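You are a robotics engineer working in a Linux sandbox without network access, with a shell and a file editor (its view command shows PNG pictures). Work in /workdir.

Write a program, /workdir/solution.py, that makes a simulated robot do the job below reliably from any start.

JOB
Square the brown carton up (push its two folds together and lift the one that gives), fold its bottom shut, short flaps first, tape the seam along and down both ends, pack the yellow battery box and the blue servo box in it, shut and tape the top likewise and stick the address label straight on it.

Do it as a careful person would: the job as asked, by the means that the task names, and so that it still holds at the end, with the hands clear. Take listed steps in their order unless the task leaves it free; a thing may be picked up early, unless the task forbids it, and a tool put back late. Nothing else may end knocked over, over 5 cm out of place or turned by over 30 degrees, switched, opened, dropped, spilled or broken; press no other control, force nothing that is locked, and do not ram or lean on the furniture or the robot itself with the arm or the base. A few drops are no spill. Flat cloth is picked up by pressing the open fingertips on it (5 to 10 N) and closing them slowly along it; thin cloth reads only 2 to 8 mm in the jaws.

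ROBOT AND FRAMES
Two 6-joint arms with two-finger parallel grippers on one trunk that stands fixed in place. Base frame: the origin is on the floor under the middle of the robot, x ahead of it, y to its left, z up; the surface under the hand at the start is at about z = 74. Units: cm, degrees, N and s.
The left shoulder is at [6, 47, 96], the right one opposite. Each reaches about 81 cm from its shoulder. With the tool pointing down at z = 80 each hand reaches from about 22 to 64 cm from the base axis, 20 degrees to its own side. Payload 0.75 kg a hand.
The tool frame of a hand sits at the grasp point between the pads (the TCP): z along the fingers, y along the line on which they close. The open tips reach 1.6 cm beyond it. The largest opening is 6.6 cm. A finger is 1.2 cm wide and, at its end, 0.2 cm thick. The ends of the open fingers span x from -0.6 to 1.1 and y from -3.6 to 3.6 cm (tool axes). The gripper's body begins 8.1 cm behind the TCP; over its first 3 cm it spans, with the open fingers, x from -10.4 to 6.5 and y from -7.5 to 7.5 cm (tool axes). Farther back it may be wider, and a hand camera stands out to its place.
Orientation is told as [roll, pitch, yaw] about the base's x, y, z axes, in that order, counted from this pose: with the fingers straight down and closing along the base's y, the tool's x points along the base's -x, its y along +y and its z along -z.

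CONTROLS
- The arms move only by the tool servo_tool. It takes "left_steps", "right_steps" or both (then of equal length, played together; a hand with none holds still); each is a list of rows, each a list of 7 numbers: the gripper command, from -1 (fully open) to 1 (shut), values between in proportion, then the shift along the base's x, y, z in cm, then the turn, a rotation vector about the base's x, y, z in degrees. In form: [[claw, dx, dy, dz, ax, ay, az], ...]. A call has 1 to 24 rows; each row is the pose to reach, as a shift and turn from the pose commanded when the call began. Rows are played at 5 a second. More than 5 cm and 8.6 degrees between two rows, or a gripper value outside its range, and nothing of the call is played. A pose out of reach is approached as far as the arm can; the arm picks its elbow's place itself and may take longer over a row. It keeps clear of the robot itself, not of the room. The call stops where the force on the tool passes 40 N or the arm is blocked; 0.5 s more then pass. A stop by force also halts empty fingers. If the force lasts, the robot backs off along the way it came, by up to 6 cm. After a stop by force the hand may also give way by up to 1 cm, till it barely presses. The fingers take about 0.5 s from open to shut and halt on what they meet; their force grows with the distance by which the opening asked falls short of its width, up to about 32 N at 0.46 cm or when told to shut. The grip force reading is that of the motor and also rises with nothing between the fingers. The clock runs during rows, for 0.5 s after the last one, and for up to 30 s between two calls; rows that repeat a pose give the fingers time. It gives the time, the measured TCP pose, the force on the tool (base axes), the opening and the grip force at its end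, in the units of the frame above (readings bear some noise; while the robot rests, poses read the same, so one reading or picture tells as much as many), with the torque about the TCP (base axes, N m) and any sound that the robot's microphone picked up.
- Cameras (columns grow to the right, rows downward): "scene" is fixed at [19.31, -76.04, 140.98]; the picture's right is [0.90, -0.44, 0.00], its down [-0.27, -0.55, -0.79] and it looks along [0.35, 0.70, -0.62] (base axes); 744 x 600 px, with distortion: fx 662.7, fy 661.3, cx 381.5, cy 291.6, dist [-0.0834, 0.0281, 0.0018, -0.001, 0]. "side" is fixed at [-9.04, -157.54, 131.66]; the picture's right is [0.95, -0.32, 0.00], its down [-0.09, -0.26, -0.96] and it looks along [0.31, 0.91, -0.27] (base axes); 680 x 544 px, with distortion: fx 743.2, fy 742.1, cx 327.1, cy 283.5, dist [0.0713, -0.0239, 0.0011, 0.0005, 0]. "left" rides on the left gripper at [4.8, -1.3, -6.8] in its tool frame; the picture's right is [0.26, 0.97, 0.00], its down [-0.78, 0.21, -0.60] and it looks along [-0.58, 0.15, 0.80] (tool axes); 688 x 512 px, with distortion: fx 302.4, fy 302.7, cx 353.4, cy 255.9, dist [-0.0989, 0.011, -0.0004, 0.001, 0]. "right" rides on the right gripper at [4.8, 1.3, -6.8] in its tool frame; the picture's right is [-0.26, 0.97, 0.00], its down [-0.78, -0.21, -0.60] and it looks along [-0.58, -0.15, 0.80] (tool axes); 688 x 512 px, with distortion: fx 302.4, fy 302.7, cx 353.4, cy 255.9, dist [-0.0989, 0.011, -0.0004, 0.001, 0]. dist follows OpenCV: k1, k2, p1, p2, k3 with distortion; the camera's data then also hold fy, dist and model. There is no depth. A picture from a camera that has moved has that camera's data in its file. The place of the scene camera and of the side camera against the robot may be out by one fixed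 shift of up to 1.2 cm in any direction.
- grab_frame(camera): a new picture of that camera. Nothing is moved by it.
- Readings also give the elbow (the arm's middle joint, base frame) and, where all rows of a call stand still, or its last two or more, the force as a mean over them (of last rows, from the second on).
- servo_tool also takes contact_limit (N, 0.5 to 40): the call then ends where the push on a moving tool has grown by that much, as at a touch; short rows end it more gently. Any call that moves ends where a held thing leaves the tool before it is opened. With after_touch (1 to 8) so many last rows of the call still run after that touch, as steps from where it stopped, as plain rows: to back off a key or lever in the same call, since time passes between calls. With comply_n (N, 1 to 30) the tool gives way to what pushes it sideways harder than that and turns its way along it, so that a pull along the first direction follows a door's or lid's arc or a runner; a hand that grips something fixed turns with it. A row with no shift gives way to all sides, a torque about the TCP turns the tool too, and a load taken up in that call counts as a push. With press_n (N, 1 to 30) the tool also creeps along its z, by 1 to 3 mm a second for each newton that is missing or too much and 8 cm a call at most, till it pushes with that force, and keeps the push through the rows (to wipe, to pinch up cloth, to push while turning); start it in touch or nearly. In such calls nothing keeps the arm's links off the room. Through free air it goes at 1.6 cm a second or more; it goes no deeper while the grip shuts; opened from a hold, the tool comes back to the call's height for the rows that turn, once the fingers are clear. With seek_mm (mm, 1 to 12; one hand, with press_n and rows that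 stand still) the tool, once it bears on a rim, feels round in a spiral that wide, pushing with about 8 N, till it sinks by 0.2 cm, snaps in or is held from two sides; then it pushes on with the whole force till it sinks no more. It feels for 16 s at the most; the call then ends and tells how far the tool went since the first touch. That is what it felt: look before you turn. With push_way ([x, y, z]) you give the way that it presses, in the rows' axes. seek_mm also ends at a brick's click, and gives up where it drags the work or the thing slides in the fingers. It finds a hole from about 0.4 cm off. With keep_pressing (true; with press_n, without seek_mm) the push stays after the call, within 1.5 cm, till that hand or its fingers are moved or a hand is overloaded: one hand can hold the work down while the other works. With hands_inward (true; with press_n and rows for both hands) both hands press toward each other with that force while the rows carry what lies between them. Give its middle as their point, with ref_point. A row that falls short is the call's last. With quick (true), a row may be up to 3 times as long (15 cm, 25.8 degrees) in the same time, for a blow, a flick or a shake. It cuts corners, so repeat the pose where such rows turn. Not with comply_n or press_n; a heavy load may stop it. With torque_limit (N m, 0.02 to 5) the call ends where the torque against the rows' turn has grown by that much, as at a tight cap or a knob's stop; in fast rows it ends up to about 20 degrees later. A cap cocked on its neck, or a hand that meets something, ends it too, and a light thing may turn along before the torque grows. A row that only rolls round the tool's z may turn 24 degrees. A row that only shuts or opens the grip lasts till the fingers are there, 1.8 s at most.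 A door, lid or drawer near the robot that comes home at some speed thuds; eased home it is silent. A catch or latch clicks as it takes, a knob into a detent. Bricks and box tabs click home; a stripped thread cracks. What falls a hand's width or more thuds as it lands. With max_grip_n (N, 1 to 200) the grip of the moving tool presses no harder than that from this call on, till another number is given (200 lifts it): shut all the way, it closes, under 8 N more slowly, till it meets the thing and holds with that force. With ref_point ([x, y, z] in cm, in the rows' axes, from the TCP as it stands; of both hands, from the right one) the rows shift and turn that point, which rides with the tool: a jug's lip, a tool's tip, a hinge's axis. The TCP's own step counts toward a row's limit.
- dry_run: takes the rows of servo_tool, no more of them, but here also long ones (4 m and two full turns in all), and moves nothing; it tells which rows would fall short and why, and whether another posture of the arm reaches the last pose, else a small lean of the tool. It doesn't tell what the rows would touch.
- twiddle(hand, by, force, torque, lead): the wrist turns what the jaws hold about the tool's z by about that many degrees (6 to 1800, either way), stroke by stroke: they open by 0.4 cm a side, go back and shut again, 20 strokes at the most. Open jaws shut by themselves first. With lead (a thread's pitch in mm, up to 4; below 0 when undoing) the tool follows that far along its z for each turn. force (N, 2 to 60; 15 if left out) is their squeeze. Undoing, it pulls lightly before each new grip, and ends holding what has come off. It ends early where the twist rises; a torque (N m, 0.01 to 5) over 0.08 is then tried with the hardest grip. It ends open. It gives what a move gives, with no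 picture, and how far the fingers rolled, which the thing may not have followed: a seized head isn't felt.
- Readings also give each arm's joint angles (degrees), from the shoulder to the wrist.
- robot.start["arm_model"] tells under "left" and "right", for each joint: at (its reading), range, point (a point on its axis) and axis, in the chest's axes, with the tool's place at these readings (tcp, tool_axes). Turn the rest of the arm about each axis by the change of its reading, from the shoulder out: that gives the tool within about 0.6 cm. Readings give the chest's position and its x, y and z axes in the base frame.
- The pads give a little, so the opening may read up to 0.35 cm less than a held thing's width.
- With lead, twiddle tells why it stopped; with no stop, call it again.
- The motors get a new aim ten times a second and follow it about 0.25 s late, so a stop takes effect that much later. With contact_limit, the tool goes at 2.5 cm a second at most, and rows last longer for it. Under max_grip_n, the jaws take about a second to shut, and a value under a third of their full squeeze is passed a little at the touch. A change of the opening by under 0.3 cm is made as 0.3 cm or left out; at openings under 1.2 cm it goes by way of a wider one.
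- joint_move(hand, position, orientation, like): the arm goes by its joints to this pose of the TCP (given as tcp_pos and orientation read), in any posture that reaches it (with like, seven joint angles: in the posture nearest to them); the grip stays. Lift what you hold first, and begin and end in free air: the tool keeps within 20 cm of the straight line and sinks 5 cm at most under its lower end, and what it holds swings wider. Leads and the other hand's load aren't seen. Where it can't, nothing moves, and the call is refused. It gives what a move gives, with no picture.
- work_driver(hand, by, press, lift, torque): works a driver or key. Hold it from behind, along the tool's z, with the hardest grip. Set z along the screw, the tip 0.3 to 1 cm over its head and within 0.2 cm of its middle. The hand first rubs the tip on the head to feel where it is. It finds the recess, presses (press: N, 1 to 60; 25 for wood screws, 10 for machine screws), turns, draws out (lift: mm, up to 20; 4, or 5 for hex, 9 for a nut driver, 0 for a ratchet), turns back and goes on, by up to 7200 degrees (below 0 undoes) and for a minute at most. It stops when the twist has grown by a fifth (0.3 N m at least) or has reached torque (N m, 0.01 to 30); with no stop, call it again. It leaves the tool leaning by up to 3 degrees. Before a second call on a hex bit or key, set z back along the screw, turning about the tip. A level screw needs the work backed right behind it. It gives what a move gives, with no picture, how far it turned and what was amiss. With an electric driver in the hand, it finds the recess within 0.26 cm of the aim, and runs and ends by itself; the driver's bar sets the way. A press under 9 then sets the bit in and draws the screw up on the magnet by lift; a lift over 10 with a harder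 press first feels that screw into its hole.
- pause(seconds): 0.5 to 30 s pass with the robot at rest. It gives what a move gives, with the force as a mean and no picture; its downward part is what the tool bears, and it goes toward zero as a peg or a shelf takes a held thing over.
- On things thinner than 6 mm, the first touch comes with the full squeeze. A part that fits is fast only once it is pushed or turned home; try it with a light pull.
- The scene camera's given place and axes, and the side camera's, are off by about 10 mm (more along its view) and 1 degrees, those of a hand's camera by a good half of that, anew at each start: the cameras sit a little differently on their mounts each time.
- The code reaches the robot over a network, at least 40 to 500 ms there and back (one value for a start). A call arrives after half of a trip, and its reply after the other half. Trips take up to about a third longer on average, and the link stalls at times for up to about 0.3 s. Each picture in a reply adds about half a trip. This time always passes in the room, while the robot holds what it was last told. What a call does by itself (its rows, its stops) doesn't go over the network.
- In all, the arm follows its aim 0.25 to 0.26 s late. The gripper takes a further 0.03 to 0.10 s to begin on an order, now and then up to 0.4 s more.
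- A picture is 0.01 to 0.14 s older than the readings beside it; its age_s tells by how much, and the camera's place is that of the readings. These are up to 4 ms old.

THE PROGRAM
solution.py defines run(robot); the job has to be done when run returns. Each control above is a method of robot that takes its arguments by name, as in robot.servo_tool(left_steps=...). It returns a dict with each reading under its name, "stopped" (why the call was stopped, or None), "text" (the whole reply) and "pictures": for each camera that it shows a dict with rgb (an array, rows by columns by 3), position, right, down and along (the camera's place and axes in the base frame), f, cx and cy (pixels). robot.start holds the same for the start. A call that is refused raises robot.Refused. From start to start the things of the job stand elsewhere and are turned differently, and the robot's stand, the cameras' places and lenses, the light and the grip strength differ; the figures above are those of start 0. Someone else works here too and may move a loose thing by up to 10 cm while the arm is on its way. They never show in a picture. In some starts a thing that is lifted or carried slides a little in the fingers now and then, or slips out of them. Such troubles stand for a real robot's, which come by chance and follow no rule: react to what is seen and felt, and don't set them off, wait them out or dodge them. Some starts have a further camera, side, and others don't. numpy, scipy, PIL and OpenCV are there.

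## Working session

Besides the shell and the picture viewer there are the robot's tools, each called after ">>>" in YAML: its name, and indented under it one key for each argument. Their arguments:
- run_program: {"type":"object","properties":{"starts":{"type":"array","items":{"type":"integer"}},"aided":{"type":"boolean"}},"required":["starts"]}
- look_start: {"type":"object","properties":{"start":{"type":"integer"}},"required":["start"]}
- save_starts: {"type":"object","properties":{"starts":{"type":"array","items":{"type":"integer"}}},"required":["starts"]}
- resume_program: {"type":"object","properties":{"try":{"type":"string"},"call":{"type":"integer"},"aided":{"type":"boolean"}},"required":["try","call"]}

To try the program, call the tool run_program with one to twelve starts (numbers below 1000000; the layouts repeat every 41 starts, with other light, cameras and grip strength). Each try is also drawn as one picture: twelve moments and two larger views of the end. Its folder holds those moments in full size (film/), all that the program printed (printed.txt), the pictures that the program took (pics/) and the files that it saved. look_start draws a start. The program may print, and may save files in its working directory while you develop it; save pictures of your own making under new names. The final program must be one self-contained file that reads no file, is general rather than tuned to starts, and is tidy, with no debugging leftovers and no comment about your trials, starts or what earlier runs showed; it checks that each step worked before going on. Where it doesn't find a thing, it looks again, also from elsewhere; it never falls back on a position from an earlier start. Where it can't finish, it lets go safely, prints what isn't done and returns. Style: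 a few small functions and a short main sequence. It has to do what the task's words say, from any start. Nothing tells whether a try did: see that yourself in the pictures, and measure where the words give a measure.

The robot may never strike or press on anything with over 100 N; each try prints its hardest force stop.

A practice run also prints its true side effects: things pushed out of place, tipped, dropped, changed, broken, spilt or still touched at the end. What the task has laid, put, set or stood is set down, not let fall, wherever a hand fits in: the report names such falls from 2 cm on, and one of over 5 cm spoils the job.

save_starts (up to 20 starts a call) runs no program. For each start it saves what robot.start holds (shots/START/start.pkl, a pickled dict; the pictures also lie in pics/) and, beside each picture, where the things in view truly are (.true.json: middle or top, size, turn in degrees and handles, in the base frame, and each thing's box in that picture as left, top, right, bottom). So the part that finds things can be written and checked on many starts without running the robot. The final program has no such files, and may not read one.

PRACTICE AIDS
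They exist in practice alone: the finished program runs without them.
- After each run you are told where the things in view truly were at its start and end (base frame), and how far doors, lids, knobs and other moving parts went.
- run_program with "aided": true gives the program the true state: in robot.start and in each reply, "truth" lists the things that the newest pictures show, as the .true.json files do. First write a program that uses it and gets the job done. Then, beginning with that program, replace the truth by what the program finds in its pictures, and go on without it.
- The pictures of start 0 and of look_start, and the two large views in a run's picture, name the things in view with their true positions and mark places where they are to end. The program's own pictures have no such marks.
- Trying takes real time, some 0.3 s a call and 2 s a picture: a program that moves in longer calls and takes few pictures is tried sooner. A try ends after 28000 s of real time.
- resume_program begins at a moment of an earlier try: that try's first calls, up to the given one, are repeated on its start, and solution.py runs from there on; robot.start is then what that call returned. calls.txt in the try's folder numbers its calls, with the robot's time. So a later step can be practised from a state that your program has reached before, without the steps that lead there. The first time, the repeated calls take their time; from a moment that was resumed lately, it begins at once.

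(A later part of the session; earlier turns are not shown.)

```bash
cd /workdir; cat > summ.py <<'E'
import json,pickle,glob,os
for s in list(range(43))+[82]:
    if not os.path.exists(f'shots/{s}'): continue
    th={}
    for f in glob.glob(f'shots/{s}/pics/*.true.json'):
        for t in json.load(open(f))['things']: th[t['name']]=t
    d=pickle.load(open(f'shots/{s}/start.pkl','rb'))
    def g(n):
        t=th.get(n)
        if not t: return None
        return (t.get('centre',t.get('top')),t['size'],t['yaw'])
    print(s,list(d['pictures']),d['pictures']['scene']['position'], d['left_tcp_pos'], d['right_tcp_pos'])
    for n in th:
        if 'size' in th[n]: print('    ',n,g(n))
E
python3 summ.py; python3 -m pip list 2>/dev/null; python3 -c "import cv2,scipy,numpy;print(cv2.__version__,scipy.__version__,numpy.__version__)"
```

```text
0 ['scene', 'right', 'left', 'side'] [ 19.31 -76.04 140.98] [28.43, 5.75, 105.69] [37.12, -19.22, 99.55]
     brown carton ([37.7, -12.9, 74.2], [20.0, 9.1, 0.4], -77.0)
     yellow battery box ([42.9, 8.9, 75.7], [11.0, 3.5, 3.5], 88.0)
     brown carton inside ([33.9, -13.8, 81.3], [18.8, 12.8], -77.0)
     blue servo box ([30.2, 3.8, 75.4], [7.0, 4.8, 2.8], -118.0)
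     address label ([53.6, 7.5, 81.5], [7.6, 11.4, 0.0], -87.0)
1 ['scene', 'right', 'left', 'side'] [ 20.73  66.79 140.67] [34.74, 23.33, 107.63] [35.16, -3.72, 97.07]
     brown carton ([44.4, 2.7, 74.2], [20.0, 9.1, 0.4], -99.0)
     yellow battery box ([45.4, 21.2, 75.7], [11.0, 3.5, 3.5], 25.0)
     brown carton inside ([40.5, 3.3, 81.3], [18.8, 12.8], -99.0)
     blue servo box ([33.7, 26.7, 75.4], [7.0, 4.8, 2.8], 150.0)
     address label ([59.0, 22.5, 81.5], [7.6, 11.4, 0.0], -81.0)
     red tape gun ([51.0, -29.2, 76.9], [30.7, 12.5, 5.8], -1.0)
     label feeder ([61.6, 22.9, 77.7], [12.0, 11.8, 7.5], -81.0)
2 ['scene', 'right', 'left', 'side'] [-11.52  39.13 134.65] [36.38, 20.69, 97.49] [27.69, -8.5, 104.99]
     brown carton ([41.2, -9.3, 74.2], [20.0, 9.1, 0.4], -98.0)
     yellow battery box ([40.4, 17.5, 75.7], [11.0, 3.5, 3.5], -170.0)
     brown carton inside ([37.3, -8.7, 81.3], [18.8, 12.8], -98.0)
     blue servo box ([28.7, 10.3, 75.4], [7.0, 4.8, 2.8], -108.0)
     address label ([56.1, 13.8, 81.5], [7.6, 11.4, 0.0], -99.0)
     label feeder ([58.7, 13.4, 77.7], [12.0, 11.8, 7.5], -99.0)
3 ['scene', 'right', 'left', 'side'] [ 14.04 -65.72 142.8 ] [39.2, 23.17, 97.82] [27.18, -10.11, 106.78]
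     brown carton ([42.7, -8.4, 74.2], [20.0, 9.1, 0.4], -84.0)
     yellow battery box ([39.6, 16.1, 75.7], [11.0, 3.5, 3.5], 85.0)
     brown carton inside ([38.7, -8.9, 81.3], [18.8, 12.8], -84.0)
     blue servo box ([29.7, 15.0, 75.4], [7.0, 4.8, 2.8], 36.0)
     address label ([56.8, 14.2, 81.5], [7.6, 11.4, 0.0], -89.0)
     label feeder ([59.4, 14.3, 77.7], [12.0, 11.8, 7.5], -89.0)
4 ['scene', 'right', 'left', 'side'] [ 22.84 -69.52 145.15] [39.76, 13.0, 97.21] [26.57, -11.76, 107.72]
     brown carton ([43.7, -8.9, 74.2], [20.0, 9.1, 0.4], -113.0)
     yellow battery box ([39.3, 13.7, 75.7], [11.0, 3.5, 3.5], -6.0)
     brown carton inside ([40.1, -7.3, 81.3], [18.8, 12.8], -113.0)
     blue servo box ([28.8, 7.0, 75.4], [7.0, 4.8, 2.8], -92.0)
     address label ([53.8, 13.1, 81.5], [7.6, 11.4, 0.0], -98.0)
     label feeder ([56.4, 12.8, 77.7], [12.0, 11.8, 7.5], -98.0)
5 ['scene', 'right', 'left', 'side'] [ 18.88 -78.61 138.23] [29.02, 0.98, 105.1] [45.61, -32.43, 100.18]
     brown carton ([43.1, -21.9, 74.2], [20.0, 9.1, 0.4], -83.0)
     yellow battery box ([45.2, 4.0, 75.7], [11.0, 3.5, 3.5], -53.0)
     brown carton inside ([39.1, -22.4, 81.3], [18.8, 12.8], -83.0)
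     blue servo box ([34.4, -5.9, 75.4], [7.0, 4.8, 2.8], 165.0)
     address label ([54.9, -0.8, 81.5], [7.6, 11.4, 0.0], -88.0)
     red tape gun ([48.1, -51.9, 76.9], [30.7, 12.5, 5.8], -3.0)
6 ['scene', 'right', 'left', 'side'] [ -9.34 117.28 166.11] [41.43, 20.36, 98.19] [33.78, -10.57, 98.27]
     brown carton ([46.0, -5.1, 74.2], [20.0, 9.1, 0.4], -105.0)
     yellow battery box ([43.5, 16.2, 75.7], [11.0, 3.5, 3.5], -68.0)
     brown carton inside ([42.2, -4.1, 81.3], [18.8, 12.8], -105.0)
     blue servo box ([33.5, 17.5, 75.4], [7.0, 4.8, 2.8], 0.0)
     address label ([53.2, 17.7, 81.5], [7.6, 11.4, 0.0], -88.0)
     label feeder ([55.8, 17.8, 77.7], [12.0, 11.8, 7.5], -88.0)
     red tape gun ([47.6, -37.6, 76.9], [30.7, 12.5, 5.8], 6.0)
7 ['scene', 'right', 'left', 'side'] [ 26.71 -79.25 149.87] [32.92, 13.1, 105.58] [32.63, -13.83, 105.8]
     brown carton ([37.3, -9.8, 74.2], [20.0, 9.1, 0.4], -95.0)
     yellow battery box ([46.1, 11.9, 75.7], [11.0, 3.5, 3.5], -40.0)
     brown carton inside ([33.3, -9.5, 81.3], [18.8, 12.8], -95.0)
     blue servo box ([33.7, 9.5, 75.4], [7.0, 4.8, 2.8], 92.0)
     address label ([57.6, 6.7, 81.5], [7.6, 11.4, 0.0], -86.0)
8 ['scene', 'right', 'left', 'side'] [ 21.31  60.47 137.38] [26.16, 12.56, 107.11] [32.82, -13.11, 105.06]
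     brown carton ([50.7, -6.1, 74.2], [20.0, 9.1, 0.4], -93.0)
     yellow battery box ([32.0, 3.1, 75.7], [11.0, 3.5, 3.5], -143.0)
     brown carton inside ([46.7, -5.8, 81.3], [18.8, 12.8], -93.0)
     blue servo box ([34.0, 15.7, 75.4], [7.0, 4.8, 2.8], -101.0)
     address label ([55.9, 13.9, 81.5], [7.6, 11.4, 0.0], -93.0)
9 ['scene', 'right', 'left', 'side'] [ 22.87 -73.85 140.58] [32.83, 13.33, 100.93] [45.61, -28.93, 98.69]
     brown carton ([46.2, -13.4, 74.2], [20.0, 9.1, 0.4], -117.0)
     yellow battery box ([41.2, 6.6, 75.7], [11.0, 3.5, 3.5], -98.0)
     brown carton inside ([42.7, -11.6, 81.3], [18.8, 12.8], -117.0)
     blue servo box ([33.1, 8.1, 75.4], [7.0, 4.8, 2.8], 82.0)
     address label ([56.3, 8.3, 81.5], [7.6, 11.4, 0.0], -94.0)
     red tape gun ([45.8, -45.6, 76.9], [30.7, 12.5, 5.8], -3.0)
10 ['scene', 'right', 'left', 'side'] [ -4.19  43.9  179.52] [33.77, 10.53, 97.55] [35.41, -22.3, 102.15]
     brown carton ([43.1, -15.2, 74.2], [20.0, 9.1, 0.4], -101.0)
     yellow battery box ([39.0, 7.5, 75.7], [11.0, 3.5, 3.5], -87.0)
     brown carton inside ([39.2, -14.4, 81.3], [18.8, 12.8], -101.0)
     blue servo box ([30.0, 1.9, 75.4], [7.0, 4.8, 2.8], 33.0)
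     address label ([53.0, 8.0, 81.5], [7.6, 11.4, 0.0], -90.0)
     label feeder ([55.6, 8.0, 77.7], [12.0, 11.8, 7.5], -90.0)
11 ['scene', 'right', 'left', 'side'] [  20.01 -105.26  159.94] [33.34, 12.02, 100.91] [35.72, -21.75, 97.58]
     brown carton ([37.4, -12.0, 74.2], [20.0, 9.1, 0.4], -93.0)
     yellow battery box ([48.5, 8.2, 75.7], [11.0, 3.5, 3.5], -40.0)
     brown carton inside ([33.5, -11.8, 81.3], [18.8, 12.8], -93.0)
     blue servo box ([35.8, 4.8, 75.4], [7.0, 4.8, 2.8], 81.0)
     address label ([63.4, 8.4, 81.5], [7.6, 11.4, 0.0], -90.0)
12 ['scene', 'right', 'left', 'side'] [ 26.48  56.1  131.96] [39.47, 13.64, 96.98] [32.31, -14.52, 105.15]
     brown carton ([39.8, -10.0, 74.2], [20.0, 9.1, 0.4], -77.0)
     yellow battery box ([43.2, 8.4, 75.7], [11.0, 3.5, 3.5], 25.0)
     brown carton inside ([36.0, -10.9, 81.3], [18.8, 12.8], -77.0)
     blue servo box ([31.4, 6.8, 75.4], [7.0, 4.8, 2.8], 131.0)
     address label ([54.6, 12.9, 81.5], [7.6, 11.4, 0.0], -86.0)
     label feeder ([57.2, 13.0, 77.7], [12.0, 11.8, 7.5], -86.0)
13 ['scene', 'right', 'left', 'side'] [  8.91  77.97 137.44] [43.45, 41.52, 106.73] [28.27, -6.23, 103.36]
     brown carton ([37.1, 2.3, 74.2], [20.0, 9.1, 0.4], -90.0)
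     yellow battery box ([39.3, 23.6, 75.7], [11.0, 3.5, 3.5], -106.0)
     brown carton inside ([33.2, 2.3, 81.3], [18.8, 12.8], -90.0)
     blue servo box ([30.3, 22.1, 75.4], [7.0, 4.8, 2.8], 24.0)
     address label ([51.9, 19.0, 81.5], [7.6, 11.4, 0.0], -102.0)
14 ['scene', 'right', 'left', 'side'] [ 32.52 -65.01 150.86] [31.39, 16.49, 106.75] [32.36, -14.45, 104.54]
     brown carton ([44.8, -6.5, 74.2], [20.0, 9.1, 0.4], -118.0)
     yellow battery box ([47.6, 16.5, 75.7], [11.0, 3.5, 3.5], 169.0)
     brown carton inside ([41.3, -4.7, 81.3], [18.8, 12.8], -118.0)
     blue servo box ([33.0, 9.0, 75.4], [7.0, 4.8, 2.8], 13.0)
     address label ([60.3, 17.1, 81.5], [7.6, 11.4, 0.0], -91.0)
15 ['scene', 'right', 'left', 'side'] [ 21.81 -75.53 136.49] [32.25, 14.52, 105.59] [32.43, -14.26, 101.51]
     brown carton ([43.8, -10.5, 74.2], [20.0, 9.1, 0.4], -68.0)
     yellow battery box ([51.5, 8.2, 75.7], [11.0, 3.5, 3.5], 152.0)
     brown carton inside ([40.2, -12.0, 81.3], [18.8, 12.8], -68.0)
     blue servo box ([38.2, 13.7, 75.4], [7.0, 4.8, 2.8], 113.0)
     address label ([64.0, 12.9, 81.5], [7.6, 11.4, 0.0], -91.0)
16 ['scene', 'right', 'left', 'side'] [ 24.56 -76.57 146.91] [33.76, 10.66, 97.62] [44.54, -32.25, 101.55]
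     yellow battery box ([35.3, -0.9, 75.7], [11.0, 3.5, 3.5], -176.0)
     brown carton inside ([45.8, -17.5, 81.3], [18.8, 12.8], -101.0)
     blue servo box ([35.6, 8.6, 75.4], [7.0, 4.8, 2.8], -177.0)
     address label ([48.7, 1.2, 81.5], [7.6, 11.4, 0.0], -98.0)
     label feeder ([51.2, 0.9, 77.7], [12.0, 11.8, 7.5], -98.0)
     red tape gun ([43.5, -51.2, 76.9], [30.7, 12.5, 5.8], 7.0)
17 ['scene', 'right', 'left', 'side'] [ 14.73 -77.42 143.69] [33.36, 11.97, 104.98] [41.68, -27.22, 100.57]
     brown carton ([39.9, -15.4, 74.2], [20.0, 9.1, 0.4], -91.0)
     yellow battery box ([44.8, 9.6, 75.7], [11.0, 3.5, 3.5], 43.0)
     brown carton inside ([36.0, -15.3, 81.3], [18.8, 12.8], -91.0)
     blue servo box ([33.6, 6.8, 75.4], [7.0, 4.8, 2.8], 56.0)
     address label ([56.8, 4.1, 81.5], [7.6, 11.4, 0.0], -107.0)
     red tape gun ([44.8, -46.2, 76.9], [30.7, 12.5, 5.8], 0.0)
18 ['scene', 'right', 'left', 'side'] [ 29.18 -65.3  148.6 ] [35.98, 21.38, 102.9] [27.71, -8.52, 105.52]
     brown carton ([41.2, -4.6, 74.2], [20.0, 9.1, 0.4], -74.0)
     yellow battery box ([37.0, 15.6, 75.7], [11.0, 3.5, 3.5], 173.0)
     brown carton inside ([37.4, -5.7, 81.3], [18.8, 12.8], -74.0)
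     blue servo box ([37.2, 22.3, 75.4], [7.0, 4.8, 2.8], -176.0)
     address label ([55.8, 16.5, 81.5], [7.6, 11.4, 0.0], -100.0)
     label feeder ([58.3, 16.0, 77.7], [12.0, 11.8, 7.5], -100.0)
19 ['scene', 'right', 'left', 'side'] [ 27.64 -79.54 135.49] [27.99, 7.61, 106.33] [35.51, -22.06, 107.72]
     brown carton ([45.7, -12.4, 74.2], [20.0, 9.1, 0.4], -102.0)
     yellow battery box ([47.9, 6.7, 75.7], [11.0, 3.5, 3.5], 114.0)
     brown carton inside ([41.9, -11.5, 81.3], [18.8, 12.8], -102.0)
     blue servo box ([37.4, 6.1, 75.4], [7.0, 4.8, 2.8], 94.0)
     address label ([62.8, 9.1, 81.5], [7.6, 11.4, 0.0], -89.0)
     red tape gun ([45.2, -44.3, 76.9], [30.7, 12.5, 5.8], 0.0)
20 ['scene', 'right', 'left', 'side'] [  4.15  35.96 149.04] [33.06, 12.64, 100.31] [37.86, -17.8, 99.16]
     brown carton ([40.9, -11.2, 74.2], [20.0, 9.1, 0.4], -86.0)
     yellow battery box ([40.9, 8.7, 75.7], [11.0, 3.5, 3.5], -80.0)
     brown carton inside ([37.0, -11.5, 81.3], [18.8, 12.8], -86.0)
     blue servo box ([31.4, 8.2, 75.4], [7.0, 4.8, 2.8], 102.0)
     address label ([53.9, 8.8, 81.5], [7.6, 11.4, 0.0], -87.0)
     label feeder ([56.5, 9.0, 77.7], [12.0, 11.8, 7.5], -87.0)
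21 ['scene', 'right', 'left', 'side'] [ 24.2  -64.83 141.34] [40.33, 20.88, 100.84] [34.39, -8.33, 101.6]
     brown carton ([41.4, -5.5, 74.2], [20.0, 9.1, 0.4], -52.0)
     yellow battery box ([45.2, 17.9, 75.7], [11.0, 3.5, 3.5], -90.0)
     brown carton inside ([38.3, -8.0, 81.3], [18.8, 12.8], -52.0)
     blue servo box ([32.9, 15.3, 75.4], [7.0, 4.8, 2.8], 44.0)
     address label ([55.2, 18.6, 81.5], [7.6, 11.4, 0.0], -86.0)
     label feeder ([57.8, 18.8, 77.7], [12.0, 11.8, 7.5], -86.0)
22 ['scene', 'right', 'left', 'side'] [-44.89  70.56 200.63] [26.13, 12.65, 107.58] [30.63, -17.81, 106.32]
     brown carton ([30.7, -10.5, 74.2], [20.0, 9.1, 0.4], -81.0)
     yellow battery box ([38.0, 10.5, 75.7], [11.0, 3.5, 3.5], -92.0)
     brown carton inside ([26.8, -11.2, 81.3], [18.8, 12.8], -81.0)
     blue servo box ([29.7, 9.4, 75.4], [7.0, 4.8, 2.8], -49.0)
     address label ([50.3, 11.3, 81.5], [7.6, 11.4, 0.0], -70.0)
23 ['scene', 'right', 'left', 'side'] [ 33.2  -68.99 153.06] [28.7, 4.23, 107.83] [35.15, -30.07, 103.12]
     brown carton ([47.0, -20.6, 74.2], [20.0, 9.1, 0.4], -91.0)
     yellow battery box ([45.7, -2.1, 75.7], [11.0, 3.5, 3.5], -120.0)
     brown carton inside ([43.1, -20.5, 81.3], [18.8, 12.8], -91.0)
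     blue servo box ([34.8, -3.0, 75.4], [7.0, 4.8, 2.8], 21.0)
     address label ([54.8, 1.8, 81.5], [7.6, 11.4, 0.0], -90.0)
24 ['scene', 'right', 'left', 'side'] [ 32.17 -58.58 149.93] [31.59, 16.08, 105.58] [27.54, -8.98, 107.95]
     brown carton ([49.4, -4.1, 74.2], [20.0, 9.1, 0.4], -136.0)
     yellow battery box ([41.9, 17.4, 75.7], [11.0, 3.5, 3.5], 54.0)
     brown carton inside ([46.7, -1.2, 81.3], [18.8, 12.8], -136.0)
     blue servo box ([31.3, 19.2, 75.4], [7.0, 4.8, 2.8], 118.0)
     address label ([57.3, 15.2, 81.5], [7.6, 11.4, 0.0], -91.0)
     label feeder ([59.9, 15.2, 77.7], [12.0, 11.8, 7.5], -91.0)
25 ['scene', 'right', 'left', 'side'] [-36.03  65.86 206.09] [34.04, 9.74, 102.87] [36.81, -19.79, 99.79]
     brown carton ([34.5, -12.7, 74.2], [20.0, 9.1, 0.4], -53.0)
     yellow battery box ([41.4, 5.7, 75.7], [11.0, 3.5, 3.5], -66.0)
     brown carton inside ([31.4, -15.0, 81.3], [18.8, 12.8], -53.0)
     blue servo box ([29.6, 5.8, 75.4], [7.0, 4.8, 2.8], 49.0)
     address label ([51.3, 7.2, 81.5], [7.6, 11.4, 0.0], -81.0)
26 ['scene', 'right', 'left', 'side'] [ 32.16 -49.71 158.79] [40.79, 20.93, 98.27] [27.93, -7.77, 106.89]
     brown carton ([48.0, -3.5, 74.2], [20.0, 9.1, 0.4], -90.0)
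     yellow battery box ([38.7, 19.8, 75.7], [11.0, 3.5, 3.5], -167.0)
     brown carton inside ([44.0, -3.5, 81.3], [18.8, 12.8], -90.0)
     blue servo box ([39.2, 11.7, 75.4], [7.0, 4.8, 2.8], -23.0)
     address label ([63.0, 18.0, 81.5], [7.6, 11.4, 0.0], -90.0)
     label feeder ([65.6, 18.0, 77.7], [12.0, 11.8, 7.5], -90.0)
27 ['scene', 'right', 'left', 'side'] [ 31.01 -69.29 148.42] [33.79, 10.66, 100.02] [26.21, -12.41, 107.43]
     brown carton ([43.0, -13.5, 74.2], [20.0, 9.1, 0.4], -90.0)
     yellow battery box ([44.4, 4.4, 75.7], [11.0, 3.5, 3.5], -138.0)
     brown carton inside ([39.0, -13.5, 81.3], [18.8, 12.8], -90.0)
     blue servo box ([31.7, 4.0, 75.4], [7.0, 4.8, 2.8], 152.0)
     address label ([58.0, 8.0, 81.5], [7.6, 11.4, 0.0], -90.0)
     label feeder ([60.6, 8.0, 77.7], [12.0, 11.8, 7.5], -90.0)
28 ['scene', 'right', 'left', 'side'] [ 13.34 -92.92 174.99] [34.47, 8.11, 101.84] [34.85, -23.22, 106.54]
     brown carton ([41.3, -11.7, 74.2], [20.0, 9.1, 0.4], -74.0)
     yellow battery box ([43.0, 7.2, 75.7], [11.0, 3.5, 3.5], -132.0)
     brown carton inside ([37.5, -12.8, 81.3], [18.8, 12.8], -74.0)
     blue servo box ([31.6, 6.3, 75.4], [7.0, 4.8, 2.8], 2.0)
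     address label ([59.8, 8.1, 81.5], [7.6, 11.4, 0.0], -81.0)
     label feeder ([62.4, 8.5, 77.7], [12.0, 11.8, 7.5], -81.0)
29 ['scene', 'right', 'left', 'side'] [ 32.94 -81.9  141.69] [33.17, 12.37, 101.04] [42.13, -25.23, 100.31]
     brown carton ([47.1, -11.8, 74.2], [20.0, 9.1, 0.4], -117.0)
     yellow battery box ([44.3, 7.0, 75.7], [11.0, 3.5, 3.5], -48.0)
     brown carton inside ([43.5, -10.1, 81.3], [18.8, 12.8], -117.0)
     blue servo box ([33.1, 4.9, 75.4], [7.0, 4.8, 2.8], 8.0)
     address label ([63.4, 7.6, 81.5], [7.6, 11.4, 0.0], -88.0)
     red tape gun ([47.0, -45.4, 76.9], [30.7, 12.5, 5.8], 9.0)
30 ['scene', 'right', 'left', 'side'] [ 31.55 -61.47 146.64] [40.96, 32.83, 108.04] [34.52, -7.55, 100.76]
     brown carton ([37.3, 3.1, 74.2], [20.0, 9.1, 0.4], -75.0)
     yellow battery box ([45.0, 23.3, 75.7], [11.0, 3.5, 3.5], 93.0)
     brown carton inside ([33.4, 2.1, 81.3], [18.8, 12.8], -75.0)
     blue servo box ([37.5, 20.2, 75.4], [7.0, 4.8, 2.8], -72.0)
     address label ([57.4, 19.8, 81.5], [7.6, 11.4, 0.0], -84.0)
31 ['scene', 'right', 'left', 'side'] [ 69.29  33.99 156.86] [36.19, 20.98, 102.64] [32.78, -13.52, 102.08]
     brown carton ([49.6, -2.7, 74.2], [20.0, 9.1, 0.4], -90.0)
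     yellow battery box ([35.5, 8.8, 75.7], [11.0, 3.5, 3.5], -176.0)
     brown carton inside ([45.6, -2.7, 81.3], [18.8, 12.8], -90.0)
     blue servo box ([35.3, 18.0, 75.4], [7.0, 4.8, 2.8], 156.0)
     address label ([55.7, 16.6, 81.5], [7.6, 11.4, 0.0], -77.0)
     label feeder ([58.3, 17.2, 77.7], [12.0, 11.8, 7.5], -77.0)
     red tape gun ([47.7, -37.3, 76.9], [30.7, 12.5, 5.8], -4.0)
32 ['scene', 'right', 'left', 'side'] [ 31.86 -59.57 156.87] [33.73, 10.8, 102.16] [32.37, -14.43, 105.52]
     brown carton ([43.0, -13.5, 74.2], [20.0, 9.1, 0.4], -90.0)
     yellow battery box ([46.7, 4.2, 75.7], [11.0, 3.5, 3.5], 99.0)
     brown carton inside ([39.0, -13.5, 81.3], [18.8, 12.8], -90.0)
     blue servo box ([33.7, 11.0, 75.4], [7.0, 4.8, 2.8], 17.0)
     address label ([58.0, 8.0, 81.5], [7.6, 11.4, 0.0], -90.0)
     label feeder ([60.6, 8.0, 77.7], [12.0, 11.8, 7.5], -90.0)
33 ['scene', 'right', 'left', 'side'] [ 22.06 -75.99 140.1 ] [34.76, 6.97, 101.02] [34.49, -23.74, 103.31]
     brown carton ([42.8, -14.0, 74.2], [20.0, 9.1, 0.4], -86.0)
     yellow battery box ([47.0, 8.1, 75.7], [11.0, 3.5, 3.5], 86.0)
     brown carton inside ([38.8, -14.2, 81.3], [18.8, 12.8], -86.0)
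     blue servo box ([30.6, 0.0, 75.4], [7.0, 4.8, 2.8], 82.0)
     address label ([62.9, 8.1, 81.5], [7.6, 11.4, 0.0], -87.0)
34 ['scene', 'right', 'left', 'side'] [ 23.45 -61.83 151.75] [32.17, 14.91, 100.66] [27.73, -8.49, 106.67]
     brown carton ([28.5, -4.5, 74.2], [20.0, 9.1, 0.4], -86.0)
     yellow battery box ([38.8, 14.7, 75.7], [11.0, 3.5, 3.5], -118.0)
     brown carton inside ([24.6, -4.8, 81.3], [18.8, 12.8], -86.0)
     blue servo box ([49.3, -5.0, 75.4], [7.0, 4.8, 2.8], 72.0)
     address label ([51.8, 19.0, 81.5], [7.6, 11.4, 0.0], -97.0)
     label feeder ([54.3, 18.7, 77.7], [12.0, 11.8, 7.5], -97.0)
35 ['scene', 'right', 'left', 'side'] [  9.22 -75.04 143.04] [27.49, 9.28, 106.93] [34.46, -23.76, 105.34]
     brown carton ([47.1, -15.5, 74.2], [20.0, 9.1, 0.4], -87.0)
     yellow battery box ([37.1, -0.2, 75.7], [11.0, 3.5, 3.5], 5.0)
     brown carton inside ([43.1, -15.7, 81.3], [18.8, 12.8], -87.0)
     blue servo box ([34.0, 9.7, 75.4], [7.0, 4.8, 2.8], 38.0)
     address label ([54.1, 6.7, 81.5], [7.6, 11.4, 0.0], -108.0)
36 ['scene', 'right', 'left', 'side'] [ 28.98  53.55 130.89] [28.31, 6.25, 106.22] [37.35, -18.75, 99.98]
     brown carton ([42.7, -13.7, 74.2], [20.0, 9.1, 0.4], -78.0)
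     yellow battery box ([50.4, 9.1, 75.7], [11.0, 3.5, 3.5], -70.0)
     brown carton inside ([38.8, -14.5, 81.3], [18.8, 12.8], -78.0)
     blue servo box ([40.9, 5.3, 75.4], [7.0, 4.8, 2.8], 99.0)
     address label ([62.2, 9.0, 81.5], [7.6, 11.4, 0.0], -88.0)
37 ['scene', 'right', 'left', 'side'] [ 20.7  -63.99 157.27] [33.75, 10.74, 102.62] [35.54, -22.02, 103.37]
     brown carton ([40.9, -14.6, 74.2], [20.0, 9.1, 0.4], -89.0)
     yellow battery box ([43.5, 4.6, 75.7], [11.0, 3.5, 3.5], 155.0)
     brown carton inside ([37.0, -14.7, 81.3], [18.8, 12.8], -89.0)
     blue servo box ([31.7, 1.2, 75.4], [7.0, 4.8, 2.8], -12.0)
     address label ([59.0, 8.9, 81.5], [7.6, 11.4, 0.0], -97.0)
     red tape gun ([44.9, -44.7, 76.9], [30.7, 12.5, 5.8], -1.0)
38 ['scene', 'right', 'left', 'side'] [ 67.7   57.24 141.36] [34.6, 23.49, 100.36] [33.13, -12.52, 99.42]
     brown carton ([39.0, 0.8, 74.2], [20.0, 9.1, 0.4], -100.0)
     yellow battery box ([49.6, 15.2, 75.7], [11.0, 3.5, 3.5], -89.0)
     brown carton inside ([35.1, 1.5, 81.3], [18.8, 12.8], -100.0)
     blue servo box ([59.3, -1.3, 75.4], [7.0, 4.8, 2.8], 58.0)
     address label ([58.0, 18.0, 81.5], [7.6, 11.4, 0.0], -90.0)
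39 ['scene', 'right', 'left', 'side'] [ 19.31 -72.34 141.09] [27.77, 8.45, 106.92] [36.28, -20.83, 104.96]
     brown carton ([41.2, -11.2, 74.2], [20.0, 9.1, 0.4], -80.0)
     yellow battery box ([44.4, 9.5, 75.7], [11.0, 3.5, 3.5], -98.0)
     brown carton inside ([37.3, -11.9, 81.3], [18.8, 12.8], -80.0)
     blue servo box ([31.1, 9.0, 75.4], [7.0, 4.8, 2.8], -82.0)
     address label ([57.7, 5.7, 81.5], [7.6, 11.4, 0.0], -87.0)
40 ['scene', 'right', 'left', 'side'] [ 31.84 -56.76 149.11] [36.83, 19.87, 102.26] [27.33, -9.75, 107.62]
     brown carton ([45.1, -5.6, 74.2], [20.0, 9.1, 0.4], -70.0)
     yellow battery box ([41.1, 15.9, 75.7], [11.0, 3.5, 3.5], 77.0)
     brown carton inside ([41.4, -7.0, 81.3], [18.8, 12.8], -70.0)
     blue servo box ([32.7, 15.5, 75.4], [7.0, 4.8, 2.8], 81.0)
     address label ([53.3, 16.2, 81.5], [7.6, 11.4, 0.0], -86.0)
     label feeder ([55.9, 16.4, 77.7], [12.0, 11.8, 7.5], -86.0)
41 ['scene', 'right', 'left', 'side'] [ 19.    58.66 130.38] [27.51, 9.27, 105.73] [36.83, -19.88, 103.08]
     brown carton ([37.8, -12.9, 74.2], [20.0, 9.1, 0.4], -77.0)
     yellow battery box ([42.9, 9.0, 75.7], [11.0, 3.5, 3.5], 88.0)
     brown carton inside ([33.9, -13.8, 81.3], [18.8, 12.8], -77.0)
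     blue servo box ([30.2, 3.8, 75.4], [7.0, 4.8, 2.8], -118.0)
     address label ([53.6, 7.5, 81.5], [7.6, 11.4, 0.0], -87.0)
     red tape gun ([41.2, -46.8, 76.9], [30.7, 12.5, 5.8], 2.0)
42 ['scene', 'right', 'left', 'side'] [  7.37  42.23 160.83] [43.48, 37.18, 104.37] [35.05, -4.82, 100.96]
     brown carton ([44.4, 2.7, 74.2], [20.0, 9.1, 0.4], -99.0)
     yellow battery box ([45.4, 21.2, 75.7], [11.0, 3.5, 3.5], 25.0)
     brown carton inside ([40.5, 3.3, 81.3], [18.8, 12.8], -99.0)
     blue servo box ([33.7, 26.7, 75.4], [7.0, 4.8, 2.8], 150.0)
     address label ([59.0, 22.5, 81.5], [7.6, 11.4, 0.0], -81.0)
     label feeder ([61.6, 22.9, 77.7], [12.0, 11.8, 7.5], -81.0)
     red tape gun ([51.0, -29.2, 76.9], [30.7, 12.5, 5.8], -1.0)
82 ['scene', 'right', 'left', 'side'] [-32.42  63.35 212.02] [28.38, 5.86, 104.19] [40.92, -27.0, 101.35]
     brown carton ([37.7, -12.9, 74.2], [20.0, 9.1, 0.4], -77.0)
     yellow battery box ([42.9, 8.9, 75.7], [11.0, 3.5, 3.5], 88.0)
     brown carton inside ([33.9, -13.8, 81.3], [18.8, 12.8], -77.0)
     blue servo box ([30.2, 3.8, 75.4], [7.0, 4.8, 2.8], -118.0)
     address label ([53.6, 7.5, 81.5], [7.6, 11.4, 0.0], -87.0)
     red tape gun ([41.2, -46.8, 76.9], [30.7, 12.5, 5.8], 2.0)
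4.12.0 1.16.1 2.3.5
```

```bash
cd /workdir; mkdir -p v; cat > mont.py <<'E'
import sys,cv2,numpy as np
def mont(files,out,cols=3,w=600,labels=None):
    ims=[]
    for i,f in enumerate(files):
        im=cv2.imread(f) if isinstance(f,str) else f
        h=int(w*0.8)
        s=min(w/im.shape[1],h/im.shape[0])
        im=cv2.resize(im,None,fx=s,fy=s,interpolation=cv2.INTER_AREA)
        c=np.zeros((h,w,3),np.uint8); c[:im.shape[0],:im.shape[1]]=im
        lab=labels[i] if labels else (f[-28:] if isinstance(f,str) else str(i))
        cv2.putText(c,lab,(4,14),0,0.45,(0,0,0),3);cv2.putText(c,lab,(4,14),0,0.45,(0,255,255),1)
        ims.append(c)
    while len(ims)%cols: ims.append(ims[0]*0)
    cv2.imwrite(out,np.vstack([np.hstack(ims[i:i+cols]) for i in range(0,len(ims),cols)]))
if __name__=='__main__':
    mont(sys.argv[4:],sys.argv[1],int(sys.argv[2]),int(sys.argv[3]))
E
python3 mont.py v/a.png 4 480 shots/{1,2,5,6,8,10,16,21,22,24,25,31,34,38,41,82}/pics/000_scene.png
python3 -c "
import cv2
im=cv2.imread('shots/0/pics/000_right.png')
c=im[250:512,220:620]
c=cv2.rotate(c,cv2.ROTATE_180)
cv2.imwrite('v/b.png',cv2.resize(c,None,fx=3,fy=3,interpolation=cv2.INTER_CUBIC))
"
```

```text
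(no output)
```

View /workdir/v/a.png

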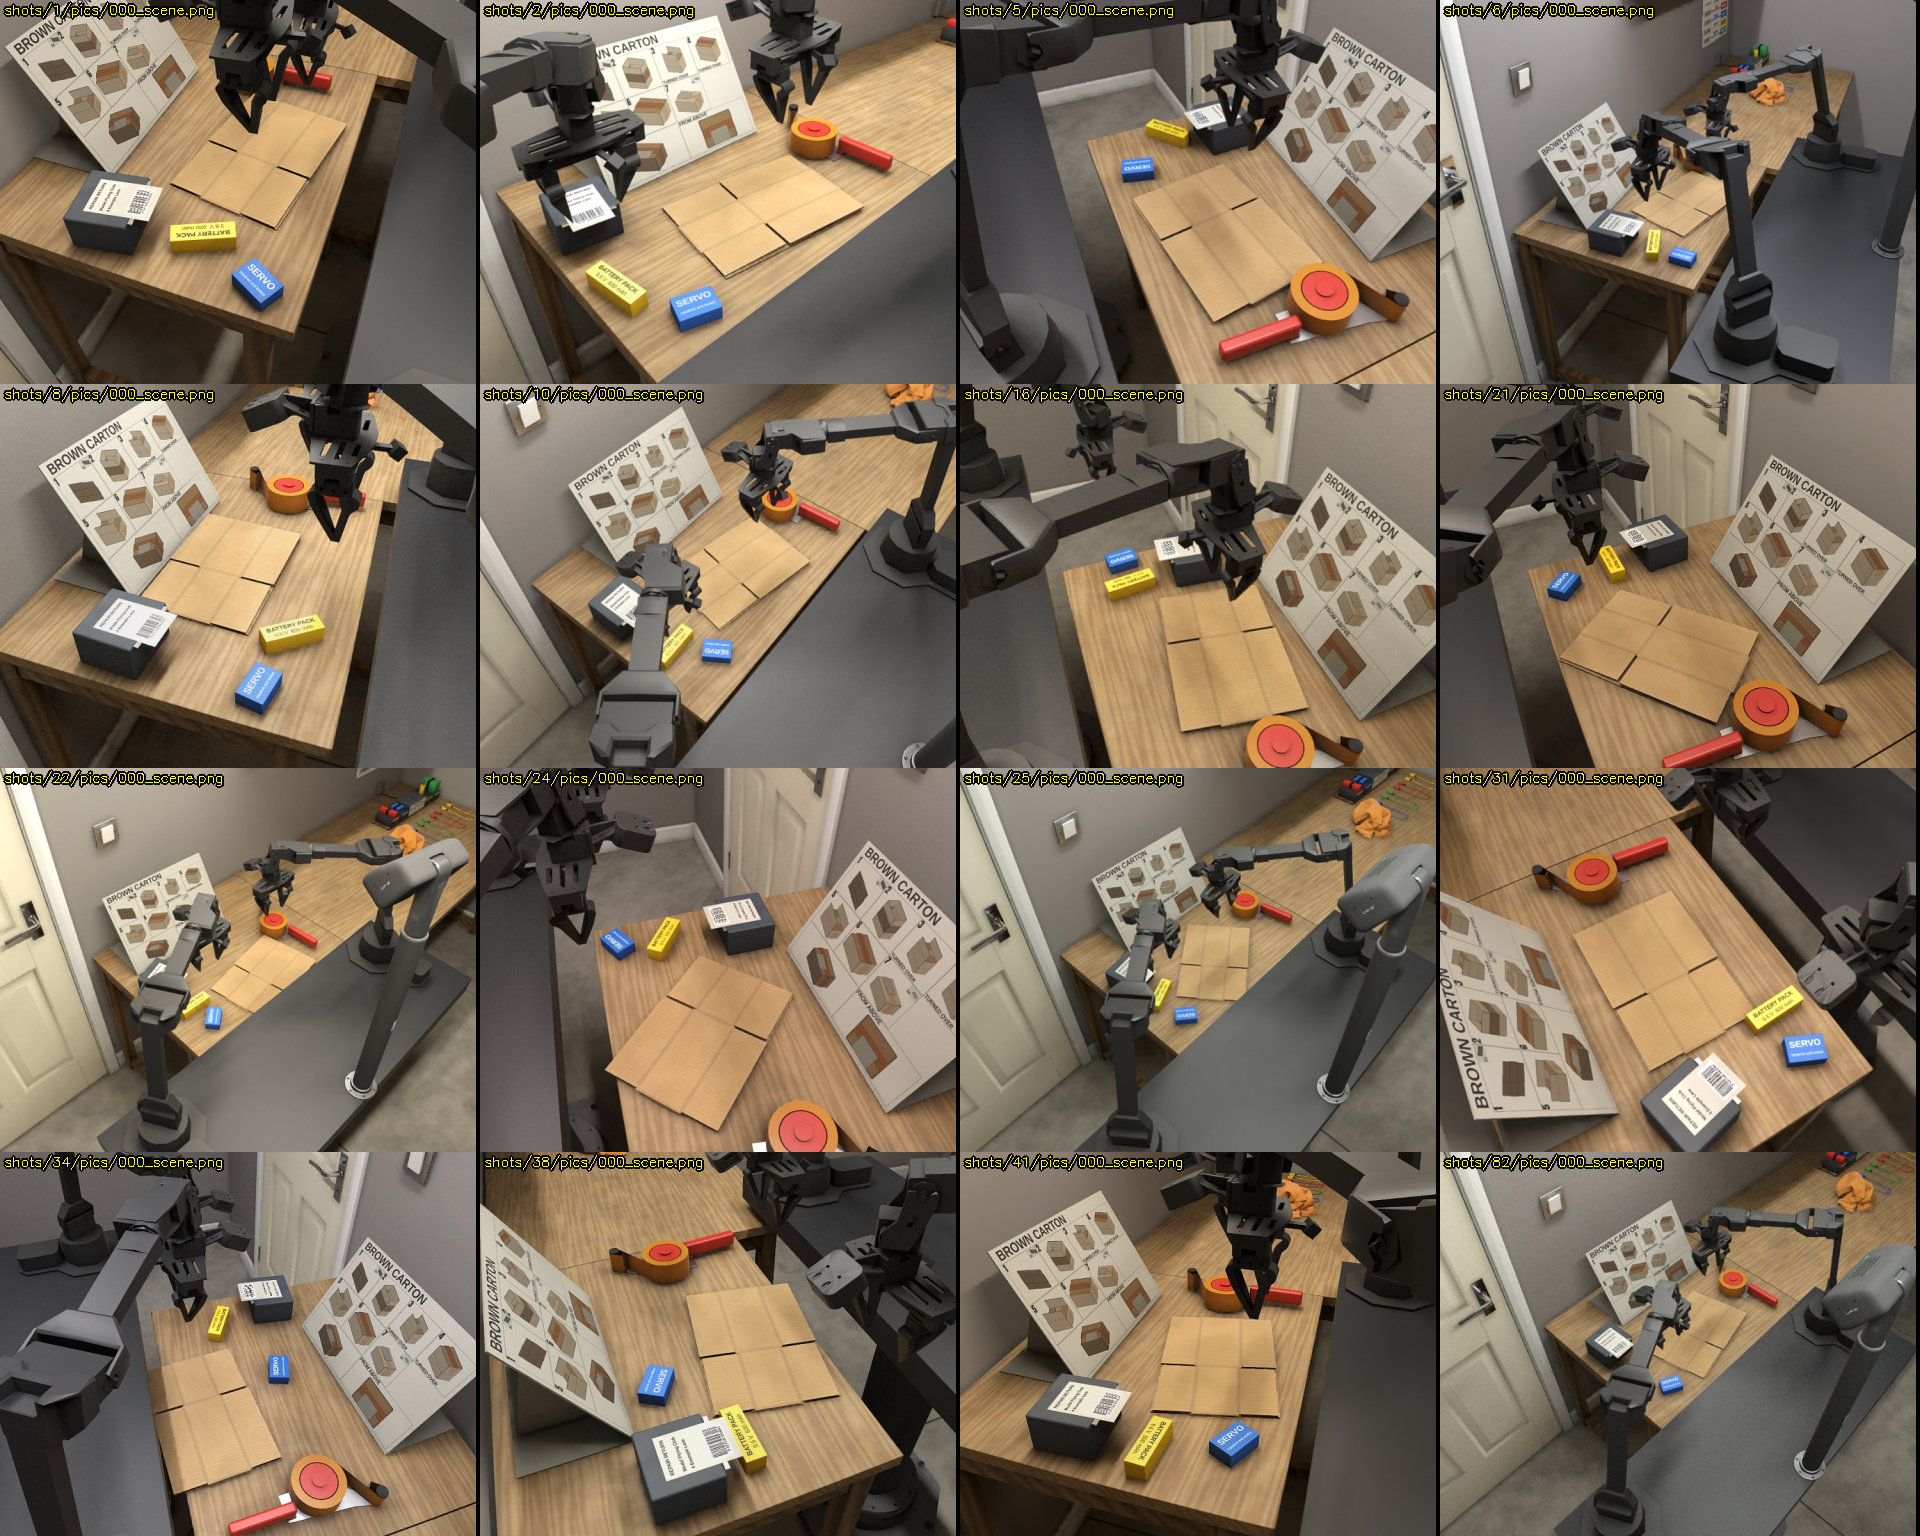

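View /workdir/v/b.png

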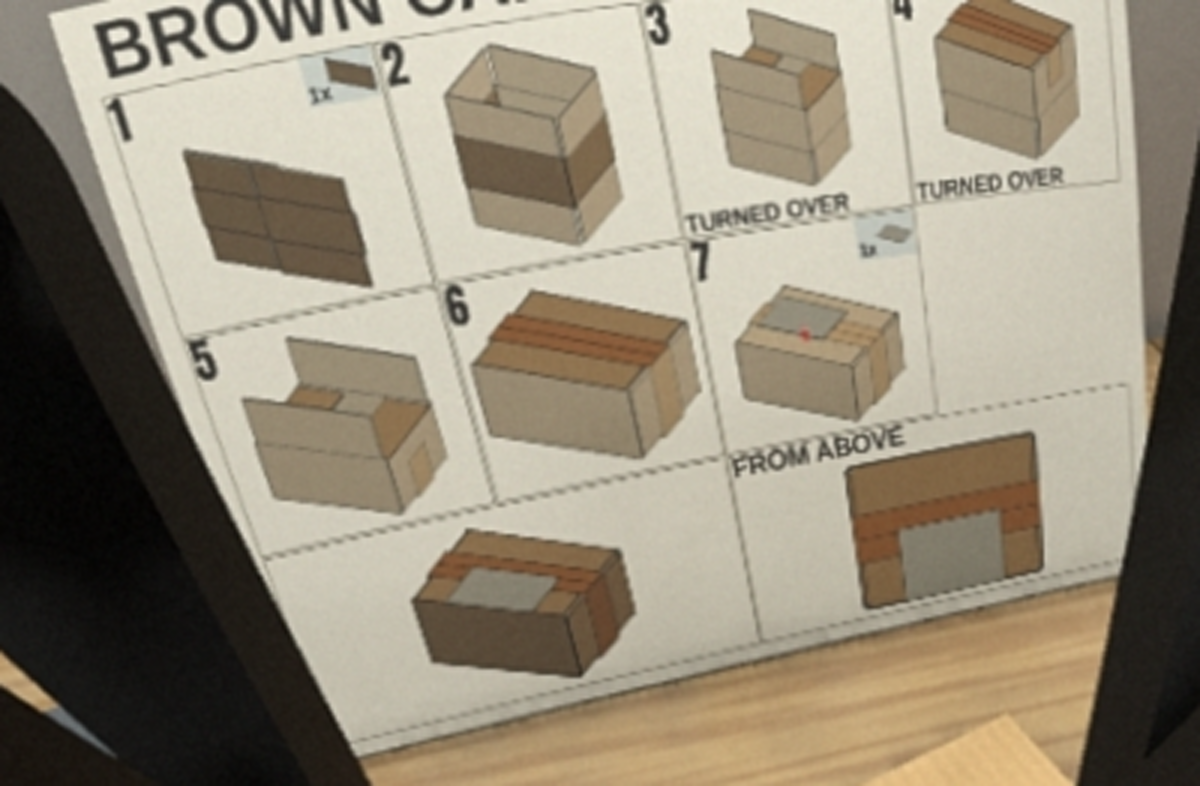

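```bash
cd /workdir; cat > solution.py <<'E'
import numpy as np, time, os, sys
def run(robot):
    print(os.getcwd(), os.listdir('.'), [m for m in dir(robot) if not m.startswith('_')])
    print([k for k in robot.start])
    print(robot.start['truth'])
    t=time.time()
    r=robot.servo_tool(right_steps=[[-1,-0.5*i,-2.5*i,0,0,0,0] for i in range(1,11)])
    print(time.time()-t, list(r), list(r['pictures']))
    print(r['text'])
    t=time.time()
    r=robot.grab_frame(camera='right')
    print(time.time()-t, list(r), list(r['pictures']))
    print(r['text'])
    r=robot.servo_tool(right_steps=[[-1,1.0*i,0,-1*i,0,0,0] for i in range(1,11)])
    print(r['text'])
    r=robot.grab_frame(camera='right')
    r=robot.dry_run(right_steps=[[-1,0,0,0,0,90,0],[-1,50,0,0,0,0,0]])
    print(r)
    r=robot.pause(seconds=0.5)
    print(r)
E
```

```text
(no output)
```

>>> run_program:
  starts: [0]
  aided: true

```text
start 0: the program ran to its end; ended at 7 s after 6 calls; force stops 0; side effects: none; picture: runs/004_start0/film.png
truly, at the start (base frame, cm): brown carton middle [37.7, -12.9, 74.2], turned -77.0 degrees; yellow battery box middle [42.9, 8.9, 75.7], turned 88.0 degrees; brown carton inside top [33.9, -13.8, 81.3], turned -77.0 degrees; blue servo box middle [30.2, 3.8, 75.4], turned -118.0 degrees; address label middle [53.6, 7.5, 81.5], turned -87.0 degrees; brown carton back wall middle [41.0, -26.5, 75.1], turned to 178.0 degrees (shut 90.0, open 0.0); brown carton left wall middle [37.1, -9.9, 74.8], turned to 2.0 degrees (shut 90.0, open 0.0); brown carton back bottom flap middle [33.0, -28.4, 75.1], turned to 0.0 degrees (shut 90.0, open 0.0); brown carton front bottom flap middle [29.8, -14.7, 74.2], turned to 0.0 degrees (shut 90.0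, open 0.0); brown carton left bottom flap middle [29.5, -11.7, 74.8], turned to 0.0 degrees (shut 90.0, open 0.0); brown carton right wall middle [41.7, -29.4, 74.4], turned to 2.0 degrees (shut 90.0, open 0.0); brown carton back top flap middle [48.9, -24.6, 75.1], turned to 0.0 degrees (shut 90.0, open 0.0); brown carton front top flap middle [45.7, -11.0, 74.2], turned to 0.0 degrees (shut 90.0, open 0.0); brown carton left top flap middle [44.6, -8.2, 74.8], turned to 0.0 degrees (shut 90.0, open 0.0); brown carton right bottom flap middle [34.1, -31.2, 74.4], turned to -0.0 degrees (shut 90.0, open 0.0); brown carton right top flap middle [49.2, -27.7, 74.4], turned to -0.0 degrees (shut 90.0, open 0.0)
truly, at the end (base frame, cm): brown carton middle [37.7, -12.9, 74.2], turned -77.0 degrees; yellow battery box middle [42.9, 8.9, 75.7], turned 88.0 degrees; brown carton inside top [33.9, -13.8, 81.3], turned -77.0 degrees; blue servo box middle [30.2, 3.8, 75.4], turned -118.0 degrees; address label middle [53.6, 7.5, 81.5], turned -87.0 degrees; red tape gun middle [41.2, -46.8, 76.9], turned 2.0 degrees; brown carton right wall middle [41.7, -29.4, 74.4], turned to 2.0 degrees (shut 90.0, open 0.0); brown carton right bottom flap middle [34.1, -31.2, 74.4], turned to -0.0 degrees (shut 90.0, open 0.0); brown carton back wall middle [41.0, -26.5, 75.1], turned to 178.0 degrees (shut 90.0, open 0.0); brown carton back bottom flap middle [33.0, -28.4, 75.1], turned to 0.0 degrees (shut 90.0, open 0.0); brown carton right top flap middle [49.2, -27.7, 74.4], turned to -0.0 degrees (shut 90.0, open 0.0); brown carton back top flap middle [48.9, -24.6, 75.1], turned to 0.0 degrees (shut 90.0, open 0.0); brown carton left bottom flap middle [29.5, -11.7, 74.8],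 turned to 0.0 degrees (shut 90.0, open 0.0); brown carton front bottom flap middle [29.8, -14.7, 74.2], turned to 0.0 degrees (shut 90.0, open 0.0); brown carton left wall middle [37.1, -9.9, 74.8], turned to 2.0 degrees (shut 90.0, open 0.0); carton leaflet middle [71.4, -24.0, 87.3], turned -90.0 degrees
truly, parts that move: brown carton back wall turns from 90 (shut) to 0 (open) degrees: 178 at the start, 178 to 178 on the way, 178 at the end; brown carton left wall turns from 90 (shut) to 0 (open) degrees: 2 at the start, 2 to 2 on the way, 2 at the end; brown carton back bottom flap turns from 90 (shut) to 0 (open) degrees: 0 at the start, 0 to 0 on the way, 0 at the end; brown carton front bottom flap turns from 90 (shut) to 0 (open) degrees: 0 at the start, 0 to 0 on the way, 0 at the end; brown carton left bottom flap turns from 90 (shut) to 0 (open) degrees: 0 at the start, 0 to 0 on the way, 0 at the end; brown carton right wall turns from 90 (shut) to 0 (open) degrees: 2 at the start, 2 to 2 on the way, 2 at the end; brown carton back top flap turns from 90 (shut) to 0 (open) degrees: 0 at the start, 0 to 0 on the way, 0 at the end; brown carton front top flap turns from 90 (shut) to 0 (open) degrees: 0 at the start, 0 to 0 on the way, 0 at the end
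8], 'yaw': -77.0}, {'name': 'blue servo box', 'centre': [30.2, 3.8, 75.4], 'size': [7.0, 4.8, 2.8], 'yaw': -118.0, 'tilt': 0, 'foot_top_z': [74.0, 76.8]}, {'name': 'address label', 'centre': [53.6, 7.5, 81.5], 'size': [7.6, 11.4, 0.0], 'yaw': -87.0, 'tilt': 0, 'foot_top_z': [81.4, 81.6]}, {'name': 'red tape gun', 'centre': [41.2, -46.8, 76.9], 'size': [30.7, 12.5, 5.8], 'yaw': 2.0, 'tilt': 0, 'foot_top_z': [74.0, 79.8], 'handles': [[31.9, -48.8, 76.9]]}, {'name': 'brown carton right wall', 'centre': [41.7, -29.4, 74.4], 'moves': 'turns', 'axis': [-0.97, -0.23, 0.0], 'pivot': [40.0, -22.6, 74.3], 'now': 2.0, 'shut_open': [90.0, 0.0]}, {'name': 'brown carton right bottom flap', 'centre': [34.1, -31.2, 74.4], 'handles': [[30.9, -29.7, 74.3]], 'moves': 'turns', 'axis': [-0.23, 0.97, -0.03], 'pivot': [37.6, -30.4, 74.4], 'now': -0.0, 'shut_open': [90.0, 0.0]}, {'name': 'brown carton back wall', 'centre': [41.0, -26.5, 75.1], 'moves': 'turns', 'axis': [-0.97, -0.23, 0.0], 'pivot': [43.2, -36.2, 74.9], 'now': 178.0, 'shut_open': [90.0, 0.0]}, {'name': 'brown carton back bottom flap', 'centre': [33.0, -28.4, 75.1], 'handles': [[31.1, -32.1, 75.1]], 'moves': 'turns', 'axis': [0.23, -0.97, 0.0], 'pivot': [36.5, -27.5, 75.1], 'now': 0.0, 'shut_open': [90.0, 0.0]}, {'name': 'brown carton right top flap', 'centre': [49.2, -27.7, 74.4], 'handles': [[51.8, -27.0, 74.4]], 'moves': 'turns', 'axis': [0.23, -0.97, 0.03], 'pivot': [45.7, -28.5, 74.4], 'now': -0.0, 'shut_open': [90.0, 0.0]}, {'name': 'brown carton back top flap', 'centre': [48.9, -24.6, 75.1], 'handles': [[51.5, -24.0, 75.1]], 'moves': 'turns', 'axis': [-0.23, 0.97, 0.0], 'pivot': [45.4, -25.4, 75.1], 'now': 0.0, 'shut_open': [90.0, 0.0]}, {'name': 'brown carton left bottom flap', 'centre': [29.5, -11.7, 74.8], 'handles': [[27.4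, -14.5, 74.9]], 'moves': 'turns', 'axis': [0.23, -0.97, 0.03], 'pivot': [33.0, -10.9, 74.8], 'now': 0.0, 'shut_open': [90.0, 0.0]}, {'name': 'brown carton front bottom flap', 'centre': [29.8, -14.7, 74.2], 'handles': [[26.4, -12.2, 74.2]], 'moves': 'turns', 'axis': [-0.23, 0.97, 0.0], 'pivot': [33.3, -13.9, 74.2], 'now': 0.0, 'shut_open': [90.0, 0.0]}, {'name': 'brown carton left wall', 'centre': [37.1, -9.9, 74.8], 'moves': 'turns', 'axis': [-0.97, -0.23, 0.0], 'pivot': [38.7, -16.8, 74.9], 'now': 2.0, 'shut_open': [90.0, 0.0]}, {'name': 'carton leaflet', 'centre': [71.4, -24.0, 87.3], 'size': [42.0, 19.3, 26.5], 'yaw': -90.0, 'tilt': 0, 'foot_top_z': [74.0, 100.5]}], 'pictures': {}}
```

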